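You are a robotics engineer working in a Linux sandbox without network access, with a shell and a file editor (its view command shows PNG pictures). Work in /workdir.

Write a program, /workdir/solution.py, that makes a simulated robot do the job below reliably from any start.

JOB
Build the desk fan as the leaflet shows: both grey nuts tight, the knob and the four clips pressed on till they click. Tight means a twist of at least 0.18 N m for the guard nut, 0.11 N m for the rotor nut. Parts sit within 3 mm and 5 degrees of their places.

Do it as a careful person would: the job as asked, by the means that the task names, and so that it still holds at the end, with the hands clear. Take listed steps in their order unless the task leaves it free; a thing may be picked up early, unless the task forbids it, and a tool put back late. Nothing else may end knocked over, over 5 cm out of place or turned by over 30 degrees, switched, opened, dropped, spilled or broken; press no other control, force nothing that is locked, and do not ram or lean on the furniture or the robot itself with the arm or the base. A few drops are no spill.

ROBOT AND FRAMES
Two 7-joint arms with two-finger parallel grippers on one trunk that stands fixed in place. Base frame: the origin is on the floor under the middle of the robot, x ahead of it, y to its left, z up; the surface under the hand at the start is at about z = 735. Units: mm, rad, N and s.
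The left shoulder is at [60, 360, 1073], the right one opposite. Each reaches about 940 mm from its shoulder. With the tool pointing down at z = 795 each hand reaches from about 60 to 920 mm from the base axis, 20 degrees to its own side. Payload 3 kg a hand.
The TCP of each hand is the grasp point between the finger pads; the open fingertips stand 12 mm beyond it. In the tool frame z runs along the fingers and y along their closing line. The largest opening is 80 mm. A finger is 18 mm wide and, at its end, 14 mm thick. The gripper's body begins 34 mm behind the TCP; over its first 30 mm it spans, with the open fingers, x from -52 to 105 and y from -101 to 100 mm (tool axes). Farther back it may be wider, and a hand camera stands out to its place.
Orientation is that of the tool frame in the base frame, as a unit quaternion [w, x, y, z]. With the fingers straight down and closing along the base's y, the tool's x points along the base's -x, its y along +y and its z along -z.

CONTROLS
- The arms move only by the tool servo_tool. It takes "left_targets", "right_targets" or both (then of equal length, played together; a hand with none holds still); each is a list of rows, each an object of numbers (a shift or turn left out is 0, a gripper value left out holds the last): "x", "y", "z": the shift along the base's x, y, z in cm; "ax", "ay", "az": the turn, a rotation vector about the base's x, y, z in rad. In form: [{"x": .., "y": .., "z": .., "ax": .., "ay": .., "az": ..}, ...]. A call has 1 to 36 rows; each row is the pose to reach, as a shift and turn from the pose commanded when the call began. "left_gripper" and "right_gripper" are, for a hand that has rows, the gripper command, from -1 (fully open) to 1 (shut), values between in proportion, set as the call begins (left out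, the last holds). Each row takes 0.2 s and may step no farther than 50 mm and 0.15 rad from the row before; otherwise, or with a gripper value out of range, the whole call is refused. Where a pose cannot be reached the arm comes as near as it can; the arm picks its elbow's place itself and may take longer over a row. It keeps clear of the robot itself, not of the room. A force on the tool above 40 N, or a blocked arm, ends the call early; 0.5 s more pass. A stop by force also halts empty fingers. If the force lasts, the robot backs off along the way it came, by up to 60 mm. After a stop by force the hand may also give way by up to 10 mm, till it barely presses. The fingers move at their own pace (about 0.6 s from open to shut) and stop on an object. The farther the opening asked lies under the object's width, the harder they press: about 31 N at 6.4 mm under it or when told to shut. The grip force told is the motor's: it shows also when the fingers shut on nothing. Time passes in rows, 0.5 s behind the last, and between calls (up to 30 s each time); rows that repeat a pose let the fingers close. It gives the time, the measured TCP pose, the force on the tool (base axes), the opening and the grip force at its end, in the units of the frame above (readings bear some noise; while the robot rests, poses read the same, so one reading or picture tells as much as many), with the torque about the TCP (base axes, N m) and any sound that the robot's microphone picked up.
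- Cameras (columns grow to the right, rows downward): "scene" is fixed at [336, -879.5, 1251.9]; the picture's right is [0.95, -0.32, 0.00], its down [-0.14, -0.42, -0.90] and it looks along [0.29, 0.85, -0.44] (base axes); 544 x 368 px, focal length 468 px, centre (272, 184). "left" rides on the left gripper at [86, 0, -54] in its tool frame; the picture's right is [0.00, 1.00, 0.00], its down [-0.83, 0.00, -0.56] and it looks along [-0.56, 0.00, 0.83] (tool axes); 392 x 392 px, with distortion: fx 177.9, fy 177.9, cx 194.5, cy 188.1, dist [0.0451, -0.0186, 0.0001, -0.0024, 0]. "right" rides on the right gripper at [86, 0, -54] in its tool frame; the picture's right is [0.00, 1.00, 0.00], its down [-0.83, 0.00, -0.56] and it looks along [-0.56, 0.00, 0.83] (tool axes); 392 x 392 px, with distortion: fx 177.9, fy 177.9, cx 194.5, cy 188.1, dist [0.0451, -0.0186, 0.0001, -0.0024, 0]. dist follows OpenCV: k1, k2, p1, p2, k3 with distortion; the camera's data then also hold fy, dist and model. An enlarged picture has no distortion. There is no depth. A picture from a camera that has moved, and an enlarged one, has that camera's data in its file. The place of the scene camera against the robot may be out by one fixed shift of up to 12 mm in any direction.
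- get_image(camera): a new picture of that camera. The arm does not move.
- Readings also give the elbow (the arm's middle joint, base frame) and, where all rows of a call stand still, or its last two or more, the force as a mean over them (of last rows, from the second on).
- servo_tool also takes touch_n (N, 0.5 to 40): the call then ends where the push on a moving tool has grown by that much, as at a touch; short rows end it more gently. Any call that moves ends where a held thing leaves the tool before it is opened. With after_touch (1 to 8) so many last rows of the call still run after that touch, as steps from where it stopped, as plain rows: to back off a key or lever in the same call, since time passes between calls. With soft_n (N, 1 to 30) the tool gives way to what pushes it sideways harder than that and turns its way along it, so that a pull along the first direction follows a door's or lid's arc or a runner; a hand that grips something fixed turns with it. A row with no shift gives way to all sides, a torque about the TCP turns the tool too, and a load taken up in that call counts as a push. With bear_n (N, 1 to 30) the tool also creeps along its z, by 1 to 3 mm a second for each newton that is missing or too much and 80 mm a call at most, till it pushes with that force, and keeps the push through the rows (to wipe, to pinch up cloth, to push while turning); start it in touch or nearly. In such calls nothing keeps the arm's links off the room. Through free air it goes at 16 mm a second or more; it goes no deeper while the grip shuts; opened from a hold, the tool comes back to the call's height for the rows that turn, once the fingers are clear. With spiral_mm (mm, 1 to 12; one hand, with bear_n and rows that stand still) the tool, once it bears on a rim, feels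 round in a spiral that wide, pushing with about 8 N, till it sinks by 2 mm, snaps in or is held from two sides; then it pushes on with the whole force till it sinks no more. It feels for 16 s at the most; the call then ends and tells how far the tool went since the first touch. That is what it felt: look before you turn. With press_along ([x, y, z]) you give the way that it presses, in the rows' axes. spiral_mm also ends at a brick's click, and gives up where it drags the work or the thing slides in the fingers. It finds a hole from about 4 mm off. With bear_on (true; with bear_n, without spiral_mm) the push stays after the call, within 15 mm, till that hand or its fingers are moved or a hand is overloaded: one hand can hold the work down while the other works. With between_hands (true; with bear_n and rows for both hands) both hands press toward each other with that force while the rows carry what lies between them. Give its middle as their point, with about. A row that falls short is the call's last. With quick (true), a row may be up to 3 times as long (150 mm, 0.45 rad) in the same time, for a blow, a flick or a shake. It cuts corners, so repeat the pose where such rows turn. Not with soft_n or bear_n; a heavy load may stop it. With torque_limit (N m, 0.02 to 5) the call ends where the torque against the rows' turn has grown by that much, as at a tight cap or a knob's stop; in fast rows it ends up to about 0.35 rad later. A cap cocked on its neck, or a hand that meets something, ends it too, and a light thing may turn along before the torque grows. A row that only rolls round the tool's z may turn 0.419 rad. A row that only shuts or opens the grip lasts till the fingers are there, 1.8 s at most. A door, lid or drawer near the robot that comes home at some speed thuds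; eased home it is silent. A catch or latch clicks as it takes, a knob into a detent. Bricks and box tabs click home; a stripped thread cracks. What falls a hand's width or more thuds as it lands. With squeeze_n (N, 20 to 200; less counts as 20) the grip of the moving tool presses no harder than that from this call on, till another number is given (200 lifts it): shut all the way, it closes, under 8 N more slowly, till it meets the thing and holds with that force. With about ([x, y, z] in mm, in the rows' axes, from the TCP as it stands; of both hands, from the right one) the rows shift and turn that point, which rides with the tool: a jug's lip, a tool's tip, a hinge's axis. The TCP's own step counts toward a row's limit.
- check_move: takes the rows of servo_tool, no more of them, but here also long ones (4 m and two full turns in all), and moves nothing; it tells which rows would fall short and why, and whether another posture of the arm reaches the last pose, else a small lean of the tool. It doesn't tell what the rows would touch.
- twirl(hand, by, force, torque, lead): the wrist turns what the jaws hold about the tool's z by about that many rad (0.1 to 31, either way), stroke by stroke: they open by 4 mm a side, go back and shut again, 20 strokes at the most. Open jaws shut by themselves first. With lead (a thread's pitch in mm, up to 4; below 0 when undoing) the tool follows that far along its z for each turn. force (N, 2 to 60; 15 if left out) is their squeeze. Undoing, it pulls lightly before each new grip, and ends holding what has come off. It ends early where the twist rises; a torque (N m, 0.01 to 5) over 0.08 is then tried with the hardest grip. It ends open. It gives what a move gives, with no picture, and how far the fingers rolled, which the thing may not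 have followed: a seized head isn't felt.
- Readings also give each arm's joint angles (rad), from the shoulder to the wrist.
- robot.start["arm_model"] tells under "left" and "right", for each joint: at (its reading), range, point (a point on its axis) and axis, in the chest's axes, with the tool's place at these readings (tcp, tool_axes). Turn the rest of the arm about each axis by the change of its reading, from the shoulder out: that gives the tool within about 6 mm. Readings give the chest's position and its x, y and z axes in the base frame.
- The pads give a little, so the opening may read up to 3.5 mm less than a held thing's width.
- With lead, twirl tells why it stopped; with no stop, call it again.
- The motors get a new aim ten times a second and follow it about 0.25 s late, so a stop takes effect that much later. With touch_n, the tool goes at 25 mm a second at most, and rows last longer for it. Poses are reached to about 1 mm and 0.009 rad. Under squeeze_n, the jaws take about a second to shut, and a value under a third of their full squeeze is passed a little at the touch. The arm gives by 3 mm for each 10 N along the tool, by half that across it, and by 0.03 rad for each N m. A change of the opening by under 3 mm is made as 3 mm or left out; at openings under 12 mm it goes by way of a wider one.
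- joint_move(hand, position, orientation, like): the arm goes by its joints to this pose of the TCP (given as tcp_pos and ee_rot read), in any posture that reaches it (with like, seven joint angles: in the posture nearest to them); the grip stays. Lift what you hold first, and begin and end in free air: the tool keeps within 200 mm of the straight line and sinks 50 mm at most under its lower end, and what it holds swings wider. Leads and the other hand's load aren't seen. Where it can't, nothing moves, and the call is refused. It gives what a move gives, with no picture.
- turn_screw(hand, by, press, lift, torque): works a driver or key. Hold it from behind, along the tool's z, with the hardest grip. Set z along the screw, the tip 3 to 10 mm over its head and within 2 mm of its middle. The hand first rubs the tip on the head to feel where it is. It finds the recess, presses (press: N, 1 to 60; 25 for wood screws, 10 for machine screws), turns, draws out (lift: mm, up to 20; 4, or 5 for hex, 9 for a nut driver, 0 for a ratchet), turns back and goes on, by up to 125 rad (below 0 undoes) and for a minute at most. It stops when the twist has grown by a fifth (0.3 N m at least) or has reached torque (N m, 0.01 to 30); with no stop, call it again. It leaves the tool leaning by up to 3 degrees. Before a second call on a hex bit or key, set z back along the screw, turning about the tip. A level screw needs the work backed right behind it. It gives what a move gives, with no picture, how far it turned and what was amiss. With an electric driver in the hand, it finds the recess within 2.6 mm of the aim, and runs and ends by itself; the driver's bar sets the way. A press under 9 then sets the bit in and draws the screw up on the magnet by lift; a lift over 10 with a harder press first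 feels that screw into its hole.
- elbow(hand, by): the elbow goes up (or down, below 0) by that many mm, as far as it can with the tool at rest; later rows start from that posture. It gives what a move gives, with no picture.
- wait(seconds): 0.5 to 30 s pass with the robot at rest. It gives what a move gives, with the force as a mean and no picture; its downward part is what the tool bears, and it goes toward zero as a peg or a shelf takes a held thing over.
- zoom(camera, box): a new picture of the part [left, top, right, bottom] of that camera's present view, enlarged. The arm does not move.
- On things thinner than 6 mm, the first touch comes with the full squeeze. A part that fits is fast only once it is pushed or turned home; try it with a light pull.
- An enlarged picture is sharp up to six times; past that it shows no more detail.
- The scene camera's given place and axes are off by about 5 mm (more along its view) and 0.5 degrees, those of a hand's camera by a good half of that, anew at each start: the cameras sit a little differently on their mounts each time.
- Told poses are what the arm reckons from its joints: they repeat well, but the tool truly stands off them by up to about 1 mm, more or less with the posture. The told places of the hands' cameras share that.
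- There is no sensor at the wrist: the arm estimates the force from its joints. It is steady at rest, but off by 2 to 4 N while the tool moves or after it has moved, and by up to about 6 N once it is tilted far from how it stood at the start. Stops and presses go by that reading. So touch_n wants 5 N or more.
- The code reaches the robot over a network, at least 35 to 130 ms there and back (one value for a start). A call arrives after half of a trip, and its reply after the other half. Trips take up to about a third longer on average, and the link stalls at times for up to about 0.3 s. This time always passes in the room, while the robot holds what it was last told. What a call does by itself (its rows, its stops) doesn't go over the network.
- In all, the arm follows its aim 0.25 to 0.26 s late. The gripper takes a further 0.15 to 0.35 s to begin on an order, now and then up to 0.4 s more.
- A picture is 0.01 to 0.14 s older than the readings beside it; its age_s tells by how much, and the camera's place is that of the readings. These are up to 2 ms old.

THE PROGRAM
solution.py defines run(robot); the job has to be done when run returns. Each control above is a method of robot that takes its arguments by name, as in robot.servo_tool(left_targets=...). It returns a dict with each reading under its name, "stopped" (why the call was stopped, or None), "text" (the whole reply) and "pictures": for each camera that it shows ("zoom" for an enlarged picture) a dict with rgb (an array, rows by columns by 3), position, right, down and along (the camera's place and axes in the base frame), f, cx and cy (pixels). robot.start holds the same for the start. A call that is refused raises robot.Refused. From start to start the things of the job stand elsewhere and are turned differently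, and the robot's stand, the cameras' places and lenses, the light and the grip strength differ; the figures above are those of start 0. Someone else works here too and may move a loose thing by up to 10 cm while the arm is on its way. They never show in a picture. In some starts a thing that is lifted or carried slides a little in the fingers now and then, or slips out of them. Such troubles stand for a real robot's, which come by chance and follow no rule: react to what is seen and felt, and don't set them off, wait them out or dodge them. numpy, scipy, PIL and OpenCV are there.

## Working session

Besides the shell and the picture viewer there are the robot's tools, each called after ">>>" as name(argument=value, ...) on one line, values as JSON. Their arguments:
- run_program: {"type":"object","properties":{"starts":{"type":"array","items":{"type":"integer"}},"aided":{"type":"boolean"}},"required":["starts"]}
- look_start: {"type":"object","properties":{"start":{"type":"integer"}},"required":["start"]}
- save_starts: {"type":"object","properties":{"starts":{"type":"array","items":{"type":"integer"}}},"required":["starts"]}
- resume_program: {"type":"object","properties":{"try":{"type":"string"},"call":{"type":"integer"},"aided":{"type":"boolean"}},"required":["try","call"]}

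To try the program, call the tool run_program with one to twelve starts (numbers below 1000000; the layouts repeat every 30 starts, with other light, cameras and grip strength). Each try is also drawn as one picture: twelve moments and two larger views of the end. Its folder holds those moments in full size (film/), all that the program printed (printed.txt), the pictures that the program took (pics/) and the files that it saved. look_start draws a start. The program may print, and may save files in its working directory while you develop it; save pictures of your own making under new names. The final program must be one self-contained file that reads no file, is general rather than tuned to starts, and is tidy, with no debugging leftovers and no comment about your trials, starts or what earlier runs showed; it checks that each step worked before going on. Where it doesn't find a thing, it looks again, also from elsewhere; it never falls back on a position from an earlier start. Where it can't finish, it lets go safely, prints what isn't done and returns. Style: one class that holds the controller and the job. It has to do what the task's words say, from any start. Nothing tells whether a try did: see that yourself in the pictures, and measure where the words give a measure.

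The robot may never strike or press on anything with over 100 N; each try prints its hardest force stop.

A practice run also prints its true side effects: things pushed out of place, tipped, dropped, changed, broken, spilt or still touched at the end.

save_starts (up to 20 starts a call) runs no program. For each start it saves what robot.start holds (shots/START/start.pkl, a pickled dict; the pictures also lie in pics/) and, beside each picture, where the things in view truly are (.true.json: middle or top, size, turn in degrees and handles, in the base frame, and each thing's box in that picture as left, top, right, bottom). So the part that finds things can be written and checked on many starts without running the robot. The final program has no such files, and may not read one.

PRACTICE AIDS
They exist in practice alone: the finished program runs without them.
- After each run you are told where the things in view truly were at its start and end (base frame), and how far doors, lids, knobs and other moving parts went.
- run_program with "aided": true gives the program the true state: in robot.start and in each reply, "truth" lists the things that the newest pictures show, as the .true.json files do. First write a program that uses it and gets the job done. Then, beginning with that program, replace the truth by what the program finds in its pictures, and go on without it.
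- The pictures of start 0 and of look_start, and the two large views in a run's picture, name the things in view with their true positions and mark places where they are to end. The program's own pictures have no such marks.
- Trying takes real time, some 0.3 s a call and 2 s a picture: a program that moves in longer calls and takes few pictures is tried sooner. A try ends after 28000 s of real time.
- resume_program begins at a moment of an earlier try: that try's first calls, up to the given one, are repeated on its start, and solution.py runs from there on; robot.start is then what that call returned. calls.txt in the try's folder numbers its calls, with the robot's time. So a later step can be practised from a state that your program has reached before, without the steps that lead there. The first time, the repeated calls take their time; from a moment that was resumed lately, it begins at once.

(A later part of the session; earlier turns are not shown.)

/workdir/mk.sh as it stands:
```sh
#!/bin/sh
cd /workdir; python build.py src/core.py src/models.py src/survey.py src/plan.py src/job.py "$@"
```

>>> run_program(starts=[2022,2023,2024,2025,2026,2027,2028,2029,2030,2031,2032,2033], aided=true)

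```text
start 2022: the program ran to its end; ended at 975 s after 567 calls; force stops 0; side effects: none; picture: runs/059_start2022/film.png
truly, at the start (base frame, mm): fan stand middle [605.0, -12.0, 826.0], turned -98.0 degrees; bowl guard middle [532.0, 194.0, 760.0], turned -146.0 degrees; shaft spacer middle [762.0, 27.0, 739.0], turned 146.0 degrees; fan rotor middle [816.0, 290.0, 746.0], turned 75.0 degrees; domed guard middle [517.0, -232.0, 758.0], turned -106.0 degrees; speed knob middle [741.0, 111.0, 743.0], turned 111.0 degrees; guard nut middle [778.0, -291.0, 741.0], turned -28.0 degrees; rotor nut middle [806.0, 60.0, 743.0], turned -3.0 degrees; guard clip middle [690.0, -144.0, 744.0], turned -133.0 degrees; guard clip middle [650.0, -191.0, 744.0], turned 13.0 degrees; guard clip middle [806.0, 153.0, 744.0], turned -74.0 degrees; guard clip middle [764.0, -69.0, 744.0], turned -19.0 degrees; suitcase wheel middle [550.0, -399.0, 741.0], turned -90.0 degrees; suitcase wheel middle [636.0, -399.0, 741.0], turned -90.0 degrees; castor leg middle [744.0, -409.0, 741.0], turned -94.0 degrees; suitcase wheel middle [550.0, -485.0, 741.0], turned -90.0 degrees
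truly, at the end (base frame, mm): fan stand middle [427.0, -23.0, 826.0], turned 21.0 degrees; bowl guard middle [418.0, 0.0, 885.0], turned -160.0 degrees; shaft spacer middle [418.0, 0.0, 880.0], turned 154.0 degrees; fan rotor middle [422.0, 1.0, 896.0], turned 64.0 degrees; domed guard middle [418.0, 0.0, 917.0], turned -70.0 degrees; speed knob middle [446.0, -73.0, 763.0], turned -60.0 degrees; guard nut middle [418.0, 0.0, 870.0], turned -66.0 degrees; rotor nut middle [418.0, 0.0, 916.0], turned -121.0 degrees; guard clip middle [508.0, -41.0, 908.0], turned -46.0 degrees; guard clip middle [377.0, -90.0, 908.0], turned -177.0 degrees; guard clip middle [328.0, 41.0, 908.0], turned -10.0 degrees; folded teal t-shirt middle [508.0, 570.0, 766.0], turned -89.0 degrees; castor rail middle [508.0, -675.0, 756.0], turned -90.0 degrees; folded grey t-shirt middle [500.0, 562.0, 745.0], turned -91.0 degrees; suitcase wheel middle [550.0, -485.0, 741.0], turned -90.0 degrees; suitcase wheel middle [636.0, -485.0, 741.0], turned -90.0 degrees
Setback at 443 s: the rotor nut has slid in the fingers.
Setback at 689 s: the dome slipped out of the fingers.
The fan is built.

start 2023: the program ran to its end; ended at 1165 s after 737 calls; force stops 0; side effects: none; picture: runs/059_start2023/film.png
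truly, at the start (base frame, mm): fan stand middle [693.0, -70.0, 826.0], turned -89.0 degrees; bowl guard middle [542.0, 146.0, 760.0], turned -66.0 degrees; shaft spacer middle [834.0, -56.0, 739.0], turned -147.0 degrees; fan rotor middle [814.0, 242.0, 746.0], turned -171.0 degrees; domed guard middle [596.0, -257.0, 758.0], turned -89.0 degrees; speed knob middle [564.0, -39.0, 743.0], turned -107.0 degrees; guard nut middle [826.0, -257.0, 741.0], turned -57.0 degrees; rotor nut middle [885.0, -378.0, 743.0], turned -18.0 degrees; guard clip middle [786.0, -371.0, 744.0], turned 50.0 degrees; guard clip middle [719.0, -222.0, 744.0], turned -174.0 degrees; guard clip middle [829.0, -104.0, 744.0], turned 1.0 degrees; guard clip middle [720.0, -298.0, 744.0], turned 166.0 degrees; suitcase wheel middle [600.0, -449.0, 741.0], turned -90.0 degrees; suitcase wheel middle [686.0, -449.0, 741.0], turned -90.0 degrees; folded teal t-shirt middle [558.0, 520.0, 766.0], turned -89.0 degrees; suitcase wheel middle [600.0, -535.0, 741.0], turned -90.0 degrees
truly, at the end (base frame, mm): fan stand middle [398.0, 3.0, 826.0], turned 8.0 degrees; bowl guard middle [395.0, 27.0, 885.0], turned -83.0 degrees; shaft spacer middle [395.0, 27.0, 880.0], turned -160.0 degrees; fan rotor middle [392.0, 30.0, 896.0], turned -176.0 degrees; domed guard middle [395.0, 28.0, 917.0], turned 7.0 degrees; speed knob middle [405.0, -50.0, 763.0], turned -144.0 degrees; guard nut middle [395.0, 27.0, 870.0], turned -84.0 degrees; rotor nut middle [395.0, 27.0, 916.0], turned -20.0 degrees; guard clip middle [317.0, 87.0, 908.0], turned 66.0 degrees; guard clip middle [456.0, 105.0, 908.0], turned -10.0 degrees; guard clip middle [335.0, -51.0, 908.0], turned -24.0 degrees; guard clip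 middle [474.0, -34.0, 908.0], turned -95.0 degrees; folded teal t-shirt middle [558.0, 520.0, 766.0], turned -89.0 degrees; folded grey t-shirt middle [550.0, 512.0, 745.0], turned -91.0 degrees; castor rail middle [558.0, -725.0, 756.0], turned -90.0 degrees; suitcase wheel middle [600.0, -535.0, 741.0], turned -90.0 degrees
Setback at 188 s: the bowl sits badly in the fingers.
Setback at 821 s: the dome slipped out of the fingers.
Setback at 1049 s: the clip slipped out of the fingers.
The fan is built.

start 2024: the program ran to its end; ended at 887 s after 533 calls; force stops 0; side effects: none; picture: runs/059_start2024/film.png
truly, at the start (base frame, mm): fan stand middle [662.0, -64.0, 826.0], turned -89.0 degrees; bowl guard middle [569.0, 176.0, 760.0], turned -76.0 degrees; shaft spacer middle [715.0, 49.0, 739.0], turned -111.0 degrees; fan rotor middle [912.0, 185.0, 746.0], turned -93.0 degrees; domed guard middle [538.0, -258.0, 758.0], turned -80.0 degrees; speed knob middle [790.0, -83.0, 743.0], turned 55.0 degrees; guard nut middle [792.0, -151.0, 741.0], turned 179.0 degrees; rotor nut middle [778.0, 86.0, 743.0], turned 65.0 degrees; guard clip middle [846.0, 22.0, 744.0], turned 104.0 degrees; guard clip middle [732.0, -248.0, 744.0], turned 99.0 degrees; guard clip middle [720.0, -186.0, 744.0], turned 112.0 degrees; guard clip middle [801.0, -278.0, 744.0], turned 14.0 degrees
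truly, at the end (base frame, mm): fan stand middle [433.0, -22.0, 826.0], turned 29.0 degrees; bowl guard middle [421.0, -1.0, 885.0], turned -62.0 degrees; shaft spacer middle [421.0, -1.0, 880.0], turned -116.0 degrees; fan rotor middle [418.0, -4.0, 896.0], turned -93.0 degrees; domed guard middle [421.0, -1.0, 917.0], turned -61.0 degrees; speed knob middle [459.0, -68.0, 763.0], turned 152.0 degrees; guard nut middle [421.0, 0.0, 870.0], turned 152.0 degrees; rotor nut middle [421.0, 0.0, 916.0], turned 60.0 degrees; guard clip middle [393.0, -96.0, 908.0], turned -116.0 degrees; guard clip middle [516.0, -29.0, 908.0], turned -176.0 degrees; guard clip middle [450.0, 94.0, 908.0], turned 107.0 degrees; guard clip middle [326.0, 28.0, 908.0], turned -138.0 degrees; folded teal t-shirt middle [558.0, 520.0, 766.0], turned -89.0 degrees; folded grey t-shirt middle [550.0, 512.0, 745.0], turned -91.0 degrees; castor rail middle [558.0, -725.0, 756.0], turned -90.0 degrees; suitcase wheel middle [600.0, -535.0, 741.0], turned -90.0 degrees
The fan is built.

start 2025: the program ran to its end; ended at 874 s after 544 calls; force stops 0; side effects: none; picture: runs/059_start2025/film.png
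truly, at the start (base frame, mm): fan stand middle [601.0, 34.0, 826.0], turned -83.0 degrees; bowl guard middle [573.0, 235.0, 760.0], turned 155.0 degrees; shaft spacer middle [716.0, 2.0, 739.0], turned -125.0 degrees; fan rotor middle [852.0, 252.0, 746.0], turned -161.0 degrees; domed guard middle [542.0, -177.0, 758.0], turned 75.0 degrees; speed knob middle [778.0, 108.0, 743.0], turned 114.0 degrees; guard nut middle [717.0, -209.0, 741.0], turned 60.0 degrees; rotor nut middle [735.0, -82.0, 743.0], turned 30.0 degrees; guard clip middle [796.0, -293.0, 744.0], turned -29.0 degrees; guard clip middle [758.0, 15.0, 744.0], turned -105.0 degrees; guard clip middle [785.0, -156.0, 744.0], turned 65.0 degrees; guard clip middle [719.0, 166.0, 744.0], turned -108.0 degrees; suitcase wheel middle [550.0, -399.0, 741.0], turned -90.0 degrees; suitcase wheel middle [636.0, -399.0, 741.0], turned -90.0 degrees; castor leg middle [744.0, -409.0, 741.0], turned -94.0 degrees; suitcase wheel middle [550.0, -485.0, 741.0], turned -90.0 degrees
truly, at the end (base frame, mm): fan stand middle [425.0, 20.0, 826.0], turned 167.0 degrees; bowl guard middle [420.0, -5.0, 885.0], turned 167.0 degrees; fan rotor middle [416.0, -2.0, 896.0], turned -171.0 degrees; domed guard middle [419.0, -4.0, 917.0], turned 77.0 degrees; speed knob middle [437.0, 71.0, 763.0], turned 11.0 degrees; guard nut middle [420.0, -5.0, 870.0], turned 45.0 degrees; rotor nut middle [420.0, -5.0, 916.0], turned 17.0 degrees; guard clip middle [473.0, -89.0, 908.0], turned -65.0 degrees; guard clip middle [336.0, -57.0, 908.0], turned 79.0 degrees; guard clip middle [504.0, 48.0, 908.0], turned -94.0 degrees; guard clip middle [367.0, 79.0, 908.0], turned -49.0 degrees; folded teal t-shirt middle [508.0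, 570.0, 766.0], turned -89.0 degrees; castor rail middle [508.0, -675.0, 756.0], turned -90.0 degrees; folded grey t-shirt middle [500.0, 562.0, 745.0], turned -91.0 degrees; suitcase wheel middle [550.0, -485.0, 741.0], turned -90.0 degrees; suitcase wheel middle [636.0, -485.0, 741.0], turned -90.0 degrees
Setback at 604 s: the dome slipped out of the fingers.
The fan is built.

start 2026: the program ran to its end; ended at 920 s after 524 calls; force stops 0; side effects: none; picture: runs/059_start2026/film.png
truly, at the start (base frame, mm): fan stand middle [623.0, 133.0, 826.0], turned -106.0 degrees; bowl guard middle [588.0, 355.0, 760.0], turned 166.0 degrees; shaft spacer middle [765.0, 37.0, 739.0], turned 24.0 degrees; fan rotor middle [848.0, 385.0, 746.0], turned -169.0 degrees; domed guard middle [544.0, -70.0, 758.0], turned 8.0 degrees; speed knob middle [488.0, 155.0, 743.0], turned -173.0 degrees; guard nut middle [722.0, -75.0, 741.0], turned -86.0 degrees; rotor nut middle [710.0, -156.0, 743.0], turned 102.0 degrees; guard clip middle [882.0, -237.0, 744.0], turned -154.0 degrees; guard clip middle [778.0, 192.0, 744.0], turned 65.0 degrees; guard clip middle [775.0, 142.0, 744.0], turned -91.0 degrees; guard clip middle [770.0, -147.0, 744.0], turned 56.0 degrees; suitcase wheel middle [550.0, -299.0, 741.0], turned -90.0 degrees; suitcase wheel middle [636.0, -299.0, 741.0], turned -90.0 degrees; suitcase wheel middle [550.0, -385.0, 741.0], turned -90.0 degrees; suitcase wheel middle [636.0, -385.0, 741.0], turned -90.0 degrees
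truly, at the end (base frame, mm): fan stand middle [385.0, 16.0, 826.0], turned 137.0 degrees; bowl guard middle [368.0, -2.0, 885.0], turned 137.0 degrees; fan rotor middle [365.0, 0.0, 896.0], turned -169.0 degrees; domed guard middle [368.0, -2.0, 917.0], turned -43.0 degrees; speed knob middle [421.0, 55.0, 763.0], turned 145.0 degrees; guard nut middle [368.0, -2.0, 870.0], turned -104.0 degrees; rotor nut middle [368.0, -2.0, 916.0], turned 104.0 degrees; guard clip middle [467.0, 1.0, 908.0], turned -37.0 degrees; guard clip middle [269.0, -5.0, 908.0], turned -147.0 degrees; guard clip middle [371.0, -101.0, 908.0], turned -16.0 degrees; guard clip middle [365.0, 97.0, 908.0], turned 2.0 degrees; castor rail middle [508.0, -575.0, 756.0], turned -90.0 degrees; folded teal t-shirt middle [508.0, 670.0, 766.0], turned -89.0 degrees; folded grey t-shirt middle [500.0, 662.0, 745.0], turned -91.0 degrees; wheel axle middle [635.0, -750.0, 766.0], turned -90.0 degrees; brush tray middle [307.0, 665.0, 744.0], turned -90.0 degrees
Setback at 59 s: the stand isn't where it was.
The fan is built.

start 2027: the program ran to its end; ended at 880 s after 528 calls; force stops 0; side effects: none; picture: runs/059_start2027/film.png
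truly, at the start (base frame, mm): fan stand middle [632.0, 54.0, 826.0], turned -93.0 degrees; bowl guard middle [530.0, 265.0, 760.0], turned 180.0 degrees; shaft spacer middle [572.0, 151.0, 739.0], turned -153.0 degrees; fan rotor middle [720.0, 295.0, 746.0], turned -86.0 degrees; domed guard middle [566.0, -161.0, 758.0], turned -142.0 degrees; speed knob middle [798.0, -43.0, 743.0], turned -16.0 degrees; guard nut middle [750.0, -139.0, 741.0], turned -101.0 degrees; rotor nut middle [694.0, 187.0, 743.0], turned -152.0 degrees; guard clip middle [765.0, -204.0, 744.0], turned -17.0 degrees; guard clip middle [795.0, 28.0, 744.0], turned 141.0 degrees; guard clip middle [470.0, 46.0, 744.0], turned -57.0 degrees; guard clip middle [777.0, 189.0, 744.0], turned -53.0 degrees; suitcase wheel middle [550.0, -349.0, 741.0], turned -90.0 degrees; suitcase wheel middle [636.0, -349.0, 741.0], turned -90.0 degrees; folded teal t-shirt middle [508.0, 620.0, 766.0], turned -89.0 degrees; folded grey t-shirt middle [500.0, 612.0, 745.0], turned -91.0 degrees
truly, at the end (base frame, mm): fan stand middle [369.0, -58.0, 826.0], turned 121.0 degrees; bowl guard middle [348.0, -71.0, 885.0], turned -149.0 degrees; shaft spacer middle [347.0, -71.0, 880.0], turned -156.0 degrees; fan rotor middle [344.0, -73.0, 896.0], turned -100.0 degrees; domed guard middle [347.0, -71.0, 917.0], turned -149.0 degrees; speed knob middle [414.0, -30.0, 763.0], turned -176.0 degrees; guard nut middle [348.0, -71.0, 870.0], turned -127.0 degrees; rotor nut middle [348.0, -71.0, 916.0], turned -167.0 degrees; guard clip middle [371.0, 25.0, 908.0], turned 70.0 degrees; guard clip middle [444.0, -95.0, 908.0], turned -42.0 degrees; guard clip middle [324.0, -168.0, 908.0], turned -173.0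 degrees; guard clip middle [252.0, -48.0, 908.0], turned -89.0 degrees; folded teal t-shirt middle [508.0, 620.0, 766.0], turned -89.0 degrees; castor rail middle [508.0, -625.0, 756.0], turned -90.0 degrees; folded grey t-shirt middle [500.0, 612.0, 745.0], turned -91.0 degrees; suitcase wheel middle [550.0, -435.0, 741.0], turned -90.0 degrees
Setback at 364 s: the spacer isn't where it was.
The fan is built.

start 2028: the program ran to its end; ended at 906 s after 553 calls; force stops 0; side effects: none; picture: runs/059_start2028/film.png
truly, at the start (base frame, mm): fan stand middle [516.0, 15.0, 826.0], turned -103.0 degrees; bowl guard middle [508.0, 237.0, 760.0], turned 56.0 degrees; shaft spacer middle [770.0, -26.0, 739.0], turned -22.0 degrees; fan rotor middle [777.0, 315.0, 746.0], turned -6.0 degrees; domed guard middle [615.0, -203.0, 758.0], turned -9.0 degrees; speed knob middle [802.0, 71.0, 743.0], turned -180.0 degrees; guard nut middle [780.0, 154.0, 741.0], turned -81.0 degrees; rotor nut middle [813.0, -249.0, 743.0], turned -56.0 degrees; guard clip middle [771.0, -75.0, 744.0], turned -175.0 degrees; guard clip middle [847.0, -52.0, 744.0], turned -81.0 degrees; guard clip middle [744.0, 20.0, 744.0], turned -47.0 degrees; guard clip middle [748.0, -188.0, 744.0], turned -159.0 degrees; suitcase wheel middle [600.0, -349.0, 741.0], turned -90.0 degrees; suitcase wheel middle [686.0, -349.0, 741.0], turned -90.0 degrees; folded teal t-shirt middle [558.0, 620.0, 766.0], turned -89.0 degrees; castor leg middle [794.0, -359.0, 741.0], turned -94.0 degrees
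truly, at the end (base frame, mm): fan stand middle [428.0, -21.0, 826.0], turned 22.0 degrees; bowl guard middle [419.0, 1.0, 885.0], turned 22.0 degrees; shaft spacer middle [419.0, 2.0, 880.0], turned -23.0 degrees; fan rotor middle [421.0, -1.0, 896.0], turned -10.0 degrees; domed guard middle [419.0, 1.0, 917.0], turned 22.0 degrees; speed knob middle [448.0, -70.0, 763.0], turned -45.0 degrees; guard nut middle [419.0, 2.0, 870.0], turned -117.0 degrees; rotor nut middle [419.0, 2.0, 916.0], turned -56.0 degrees; guard clip middle [328.0, 40.0, 908.0], turned 154.0 degrees; guard clip middle [380.0, -90.0, 908.0], turned 178.0 degrees; guard clip middle [458.0, 92.0, 908.0], turned -4.0 degrees; guard clip middle [510.0, -38.0, 908.0], turned -104.0 degrees; folded teal t-shirt middle [558.0, 620.0, 766.0], turned -89.0 degrees; castor rail middle [558.0, -625.0, 756.0], turned -90.0 degrees; folded grey t-shirt middle [550.0, 612.0, 745.0], turned -91.0 degrees; brush tray middle [357.0, 615.0, 744.0], turned -90.0 degrees
Setback at 742 s: the clip isn't where it was.
The fan is built.

start 2029: the program ran to its end; ended at 823 s after 486 calls; force stops 0; side effects: none; picture: runs/059_start2029/film.png
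truly, at the start (base frame, mm): fan stand middle [603.0, -63.0, 826.0], turned -92.0 degrees; bowl guard middle [438.0, 140.0, 760.0], turned -176.0 degrees; shaft spacer middle [771.0, -190.0, 739.0], turned 55.0 degrees; fan rotor middle [789.0, 214.0, 746.0], turned -19.0 degrees; domed guard middle [567.0, -228.0, 758.0], turned 1.0 degrees; speed knob middle [694.0, 64.0, 743.0], turned 26.0 degrees; guard nut middle [773.0, 65.0, 741.0], turned -26.0 degrees; rotor nut middle [794.0, -50.0, 743.0], turned -16.0 degrees; guard clip middle [768.0, 1.0, 744.0], turned -166.0 degrees; guard clip middle [682.0, -242.0, 744.0], turned 6.0 degrees; guard clip middle [496.0, -345.0, 744.0], turned -15.0 degrees; guard clip middle [666.0, -355.0, 744.0], turned 86.0 degrees; suitcase wheel middle [550.0, -449.0, 741.0], turned -90.0 degrees; suitcase wheel middle [636.0, -449.0, 741.0], turned -90.0 degrees; castor leg middle [744.0, -459.0, 741.0], turned -94.0 degrees; suitcase wheel middle [550.0, -535.0, 741.0], turned -90.0 degrees
truly, at the end (base frame, mm): fan stand middle [418.0, -69.0, 826.0], turned 12.0 degrees; bowl guard middle [412.0, -45.0, 885.0], turned -168.0 degrees; shaft spacer middle [413.0, -45.0, 880.0], turned 56.0 degrees; fan rotor middle [414.0, -49.0, 896.0], turned -21.0 degrees; domed guard middle [413.0, -45.0, 917.0], turned 12.0 degrees; speed knob middle [429.0, -121.0, 763.0], turned -132.0 degrees; guard nut middle [413.0, -45.0, 870.0], turned -33.0 degrees; rotor nut middle [413.0, -45.0, 916.0], turned -4.0 degrees; guard clip middle [358.0, -128.0, 908.0], turned 72.0 degrees; guard clip middle [495.0, -99.0, 908.0], turned 155.0 degrees; guard clip middle [329.0, 9.0, 908.0], turned -71.0 degrees; guard clip middle [466.0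, 38.0, 908.0], turned 142.0 degrees; folded teal t-shirt middle [508.0, 520.0, 766.0], turned -89.0 degrees; folded grey t-shirt middle [500.0, 512.0, 745.0], turned -91.0 degrees; suitcase wheel middle [550.0, -535.0, 741.0], turned -90.0 degrees; castor rail middle [508.0, -725.0, 756.0], turned -90.0 degrees
The fan is built.

start 2030: the program ran to its end; ended at 824 s after 497 calls; force stops 0; side effects: none; picture: runs/059_start2030/film.png
truly, at the start (base frame, mm): fan stand middle [661.0, 21.0, 826.0], turned -86.0 degrees; bowl guard middle [443.0, 275.0, 760.0], turned -128.0 degrees; shaft spacer middle [593.0, 123.0, 739.0], turned -26.0 degrees; fan rotor middle [819.0, 379.0, 746.0], turned 17.0 degrees; domed guard middle [555.0, -177.0, 758.0], turned -29.0 degrees; speed knob middle [498.0, 82.0, 743.0], turned 132.0 degrees; guard nut middle [720.0, -135.0, 741.0], turned -165.0 degrees; rotor nut middle [751.0, 229.0, 743.0], turned -165.0 degrees; guard clip middle [777.0, -146.0, 744.0], turned -50.0 degrees; guard clip middle [789.0, -243.0, 744.0], turned -114.0 degrees; guard clip middle [695.0, 145.0, 744.0], turned -118.0 degrees; guard clip middle [861.0, -278.0, 744.0], turned -28.0 degrees; suitcase wheel middle [550.0, -349.0, 741.0], turned -90.0 degrees; suitcase wheel middle [636.0, -349.0, 741.0], turned -90.0 degrees; suitcase wheel middle [550.0, -435.0, 741.0], turned -90.0 degrees; suitcase wheel middle [636.0, -435.0, 741.0], turned -90.0 degrees
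truly, at the end (base frame, mm): fan stand middle [384.0, -44.0, 826.0], turned 121.0 degrees; bowl guard middle [362.0, -57.0, 885.0], turned -59.0 degrees; shaft spacer middle [362.0, -57.0, 880.0], turned -39.0 degrees; fan rotor middle [365.0, -59.0, 896.0], turned 3.0 degrees; domed guard middle [361.0, -57.0, 917.0], turned -59.0 degrees; speed knob middle [429.0, -16.0, 763.0], turned 95.0 degrees; guard nut middle [362.0, -57.0, 870.0], turned 169.0 degrees; rotor nut middle [362.0, -57.0, 916.0], turned -179.0 degrees; guard clip middle [338.0, -153.0, 908.0], turned -119.0 degrees; guard clip middle [266.0, -34.0, 908.0], turned -105.0 degrees; guard clip middle [385.0, 39.0, 908.0], turned -109.0 degrees; guard clip middle [458.0, -81.0, 908.0], turned 83.0 degrees; folded teal t-shirt middle [508.0, 620.0, 766.0], turned -89.0 degrees; castor rail middle [508.0, -625.0, 756.0], turned -90.0 degrees; folded grey t-shirt middle [500.0, 612.0, 745.0], turned -91.0 degrees; suitcase wheel middle [550.0, -435.0, 741.0], turned -90.0 degrees
The fan is built.

start 2031: the program ran to its end; ended at 1001 s after 618 calls; force stops 0; side effects: none; picture: runs/059_start2031/film.png
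truly, at the start (base frame, mm): fan stand middle [616.0, -61.0, 826.0], turned -99.0 degrees; bowl guard middle [391.0, 80.0, 760.0], turned -22.0 degrees; shaft spacer middle [762.0, -56.0, 739.0], turned -141.0 degrees; fan rotor middle [780.0, 171.0, 746.0], turned -144.0 degrees; domed guard middle [497.0, -339.0, 758.0], turned 103.0 degrees; speed knob middle [772.0, 21.0, 743.0], turned 128.0 degrees; guard nut middle [757.0, -125.0, 741.0], turned 41.0 degrees; rotor nut middle [722.0, -306.0, 743.0], turned -44.0 degrees; guard clip middle [775.0, -254.0, 744.0], turned -40.0 degrees; guard clip middle [534.0, -198.0, 744.0], turned 97.0 degrees; guard clip middle [725.0, -223.0, 744.0], turned -160.0 degrees; guard clip middle [661.0, -307.0, 744.0], turned -136.0 degrees; suitcase wheel middle [550.0, -499.0, 741.0], turned -90.0 degrees; suitcase wheel middle [636.0, -499.0, 741.0], turned -90.0 degrees; folded teal t-shirt middle [508.0, 470.0, 766.0], turned -89.0 degrees
truly, at the end (base frame, mm): fan stand middle [368.0, -117.0, 826.0], turned 37.0 degrees; bowl guard middle [353.0, -98.0, 885.0], turned 127.0 degrees; shaft spacer middle [353.0, -97.0, 880.0], turned -174.0 degrees; fan rotor middle [348.0, -97.0, 896.0], turned -147.0 degrees; domed guard middle [353.0, -97.0, 917.0], turned 127.0 degrees; speed knob middle [400.0, -159.0, 763.0], turned -138.0 degrees; guard nut middle [352.0, -97.0, 870.0], turned 23.0 degrees; rotor nut middle [352.0, -97.0, 916.0], turned -52.0 degrees; guard clip middle [255.0, -84.0, 908.0], turned -36.0 degrees; guard clip middle [340.0, -196.0, 908.0], turned 179.0 degrees; guard clip middle [366.0, 1.0, 908.0], turned -146.0 degrees; guard clip middle [451.0, -111.0, 908.0], turned 38.0 degrees;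 folded teal t-shirt middle [508.0, 470.0, 766.0], turned -89.0 degrees; suitcase wheel middle [550.0, -585.0, 741.0], turned -90.0 degrees; suitcase wheel middle [550.0, -499.0, 741.0], turned -90.0 degrees; folded grey t-shirt middle [500.0, 462.0, 745.0], turned -91.0 degrees
Setback at 144 s: the bowl sits badly in the fingers.
Setback at 214 s: the bowl sits badly in the fingers.
Setback at 220 s: the bowl slipped out of the fingers.
Setback at 874 s: the clip isn't where it was.
The fan is built.

start 2032: the program ran to its end; ended at 971 s after 600 calls; force stops 0; side effects: none; picture: runs/059_start2032/film.png
truly, at the start (base frame, mm): fan stand middle [529.0, 6.0, 826.0], turned -95.0 degrees; bowl guard middle [547.0, 230.0, 760.0], turned 99.0 degrees; shaft spacer middle [702.0, 115.0, 739.0], turned -72.0 degrees; fan rotor middle [812.0, 241.0, 746.0], turned -171.0 degrees; domed guard middle [516.0, -219.0, 758.0], turned 140.0 degrees; speed knob middle [680.0, 68.0, 743.0], turned 5.0 degrees; guard nut middle [767.0, -126.0, 741.0], turned -93.0 degrees; rotor nut middle [772.0, -235.0, 743.0], turned 160.0 degrees; guard clip middle [674.0, -41.0, 744.0], turned -128.0 degrees; guard clip middle [776.0, -28.0, 744.0], turned -29.0 degrees; guard clip middle [680.0, -322.0, 744.0], turned 24.0 degrees; guard clip middle [786.0, -318.0, 744.0], turned 132.0 degrees; suitcase wheel middle [550.0, -399.0, 741.0], turned -90.0 degrees; suitcase wheel middle [636.0, -399.0, 741.0], turned -90.0 degrees; folded teal t-shirt middle [508.0, 570.0, 766.0], turned -89.0 degrees; folded grey t-shirt middle [500.0, 562.0, 745.0], turned -91.0 degrees
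truly, at the end (base frame, mm): fan stand middle [436.0, -19.0, 826.0], turned 39.0 degrees; bowl guard middle [420.0, 0.0, 885.0], turned 39.0 degrees; shaft spacer middle [420.0, 1.0, 880.0], turned -127.0 degrees; fan rotor middle [416.0, 2.0, 896.0], turned -146.0 degrees; domed guard middle [420.0, 1.0, 917.0], turned 129.0 degrees; speed knob middle [469.0, -60.0, 763.0], turned -125.0 degrees; guard nut middle [420.0, 1.0, 870.0], turned 179.0 degrees; rotor nut middle [420.0, 1.0, 916.0], turned -179.0 degrees; guard clip middle [431.0, 99.0, 908.0], turned -11.0 degrees; guard clip middle [409.0, -98.0, 908.0], turned 32.0 degrees; guard clip middle [518.0, -11.0, 908.0], turned -164.0 degrees; guard clip middle [322.0, 11.0, 908.0], turned -43.0 degrees; folded teal t-shirt middle [508.0, 570.0, 766.0], turned -89.0 degrees; folded grey t-shirt middle [500.0, 562.0, 745.0], turned -91.0 degrees; castor rail middle [508.0, -675.0, 756.0], turned -90.0 degrees; suitcase wheel middle [550.0, -485.0, 741.0], turned -90.0 degrees
Setback at 169 s: the guard nut isn't where it was.
Setback at 220 s: the guard nut slipped out of the fingers.
Setback at 462 s: the spacer slipped out of the fingers.
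The fan is built.

start 2033: the program ran to its end; ended at 973 s after 590 calls; force stops 0; side effects: none; picture: runs/059_start2033/film.png
truly, at the start (base frame, mm): fan stand middle [622.0, -15.0, 826.0], turned -82.0 degrees; bowl guard middle [488.0, 196.0, 760.0], turned 14.0 degrees; shaft spacer middle [755.0, 150.0, 739.0], turned -77.0 degrees; fan rotor middle [743.0, 265.0, 746.0], turned -107.0 degrees; domed guard middle [518.0, -223.0, 758.0], turned 95.0 degrees; speed knob middle [625.0, 97.0, 743.0], turned -80.0 degrees; guard nut middle [766.0, 34.0, 741.0], turned -88.0 degrees; rotor nut middle [657.0, -187.0, 743.0], turned 74.0 degrees; guard clip middle [765.0, -88.0, 744.0], turned 109.0 degrees; guard clip middle [685.0, -243.0, 744.0], turned 105.0 degrees; guard clip middle [481.0, -39.0, 744.0], turned -58.0 degrees; guard clip middle [741.0, -18.0, 744.0], turned 96.0 degrees; folded teal t-shirt middle [508.0, 570.0, 766.0], turned -89.0 degrees; folded grey t-shirt middle [500.0, 562.0, 745.0], turned -91.0 degrees; suitcase wheel middle [550.0, -399.0, 741.0], turned -90.0 degrees; suitcase wheel middle [636.0, -399.0, 741.0], turned -90.0 degrees
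truly, at the end (base frame, mm): fan stand middle [364.0, 48.0, 826.0], turned 40.0 degrees; bowl guard middle [348.0, 66.0, 885.0], turned -50.0 degrees; shaft spacer middle [348.0, 67.0, 880.0], turned -82.0 degrees; fan rotor middle [344.0, 69.0, 896.0], turned -169.0 degrees; domed guard middle [348.0, 67.0, 917.0], turned 130.0 degrees; speed knob middle [398.0, 8.0, 763.0], turned -141.0 degrees; guard nut middle [347.0, 67.0, 870.0], turned -127.0 degrees; rotor nut middle [347.0, 67.0, 916.0], turned 69.0 degrees; guard clip middle [356.0, 165.0, 908.0], turned 37.0 degrees; guard clip middle [249.0, 74.0, 908.0], turned -45.0 degrees; guard clip middle [340.0, -32.0, 908.0], turned -97.0 degrees; guard clip middle [446.0, 59.0, 908.0], turned 125.0 degrees; folded teal t-shirt middle [508.0, 570.0, 766.0], turned -89.0 degrees; folded grey t-shirt middle [500.0, 562.0, 745.0], turned -91.0 degrees; castor rail middle [508.0, -675.0, 756.0], turned -90.0 degrees; suitcase wheel middle [550.0, -485.0, 741.0], turned -90.0 degrees
Setback at 387 s: the rotor sits badly in the fingers.
Setback at 747 s: the clip isn't where it was.
The fan is built.
```

```bash
cd /workdir && ./mk.sh && md5sum solution.py v/final_058.py && python tools/unused.py | head -30; wc -l solution.py; python tools/margins.py 059 | tail -40
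```

```text
built
ace8907fa73d4b616651d493182bb400  solution.py
ace8907fa73d4b616651d493182bb400  v/final_058.py
unused method __init__
unused local crown_outline view
unused local crown_outline frame
unused local plate_outline view
unused local plate_outline frame
free along points
free along order
free outline kind
free outline name
free outline rings
free outline profile
free outline name
free move pace
free move rest
free stance hand
free stance frame
free stance self
134 1809
1808 solution.py
('height_on_fan#1', 'dome') 12 med 0.73 0.65@2023:124
('measure<find#0', 'clip') 54 med 0.99 0.2@2033:117
('measure<find#0', 'dome') 15 med 0.79 0.65@2023:117
('measure<find#0', 'guard nut') 15 med 0.79 0.0@2032:36
('measure<find#0', 'site_stand') 25 med 0.54 0.23@2026:2 0.39@2033:3 0.41@2022:3 0.41@2028:3
('measure<find#0', 'spacer') 14 med 0.83 0.0@2027:59
('measure<find#1', 'site_stand') 12 med 0.54 0.46@2033:4 0.48@2028:4 0.48@2032:4 0.5@2022:4
('measure<measure_fan#0', 'bowl') 3 med 0.62 0.52@2023:26 0.62@2031:25 0.63@2031:36
('measure<measure_fan#0', 'site_stand') 12 med 0.68 0.57@2023:5 0.63@2029:5 0.63@2031:5 0.63@2032:5
('measure<measure_small#0', 'clip') 57 med 0.99 0.0@2028:131 0.0@2031:145 0.4@2024:103 0.44@2029:123
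('measure<measure_small#0', 'rotor nut') 13 med 0.96 0.36@2033:83
('measure_fan<measure_post#0', 'bowl') 15 med 0.75 0.63@2023:34 0.65@2027:22
('measure_fan<measure_post#0', 'guard nut') 12 med 0.68 0.59@2032:75 0.6@2023:58 0.61@2024:43 0.63@2022:42
('measure_fan<measure_post#0', 'rotor nut') 12 med 0.77 0.64@2022:90
('measure_fan<measure_post#1', 'guard nut') 12 med 0.96 0.61@2033:43
('measure_fan<site_stand#0', 'site_stand') 12 med 0.74 0.62@2032:6
('measure_post<put_on#0', 'clip') 48 med 0.72 0.6@2033:124 0.61@2023:142 0.61@2032:154 0.62@2024:115
('see_held#0', 'bowl') 90 med 0.76 0.27@2023:25 0.28@2031:24 0.29@2031:35 0.61@2025:27
('see_held#0', 'dome') 50 med 0.66 0.56@2022:107 0.56@2029:98 0.57@2027:110 0.58@2026:98
('see_held#0', 'guard nut') 53 med 0.77 0.65@2027:44
('see_held#0', 'rotor') 50 med 0.82 0.25@2033:72
('see_held#0', 'rotor nut') 51 med 0.95 0.54@2023:102 0.64@2032:133
H {'knob': (-1.1, [0.9, 1.1]), 'bowl': (-0.6, [0.7, 0.9]), 'guard nut': (-0.7, [7.6, 7.9]), 'spacer': (-1.0, [0.8, 1.1]), 'rotor': (-0.8, [0.4, 0.5]), 'rotor nut': (-1.1, [7.8, 7.8]), 'dome': (-0.3, [0.7, 0.7]), 'clip': (-1.0, [2.3, 2.3])}
sink {('knob', 'True'): (8.7, 9.7, 12), ('bowl', 'True'): (2.7, 3.8, 12), ('guard nut', 'True'): (3.8, 5.5, 12), ('spacer', 'True'): (12.6, 42.2, 12), ('rotor', 'True'): (12.1, 32.3, 12), ('rotor nut', 'True'): (1.9, 2.3, 12), ('dome', 'True'): (15.7, 16.5, 12), ('clip', 'True'): (3.0, 10.7, 48), ('bowl', 'False'): (0.2, 1.9, 4), ('clip', 'False'): (2.0, 2.0, 2)}
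twist {'guard nut': [0.38, 0.59, 0.56, 0.36, 0.51, 0.48, 0.32, 0.46, 0.59, 0.32, 0.42, 0.46], 'rotor nut': [0.19, 0.14, 0.19, 0.27, 0.26, 0.32, 0.22, 0.15, 0.3, 0.21, 0.25, 0.19, 0.18, 0.03, 0.16, 0.35]}
F [(10.1, '2032', '45', 'travel<set_down<site_stand'), (9.8, '2025', '45', 'lift<grip<site_stand'), (9.6, '2031', '44', 'lift<grip<site_stand'), (9.6, '2027', '47', 'set_down<site_stand<<module>'), (9.5, '2027', '45', 'lift<grip<site_stand'), (9.2, '2033', '44', 'lift<grip<site_stand')]
clips seen at 908 [2, 3, 3, 2, 4, 2, 3, 2, 2, 3, 2, 2]
```

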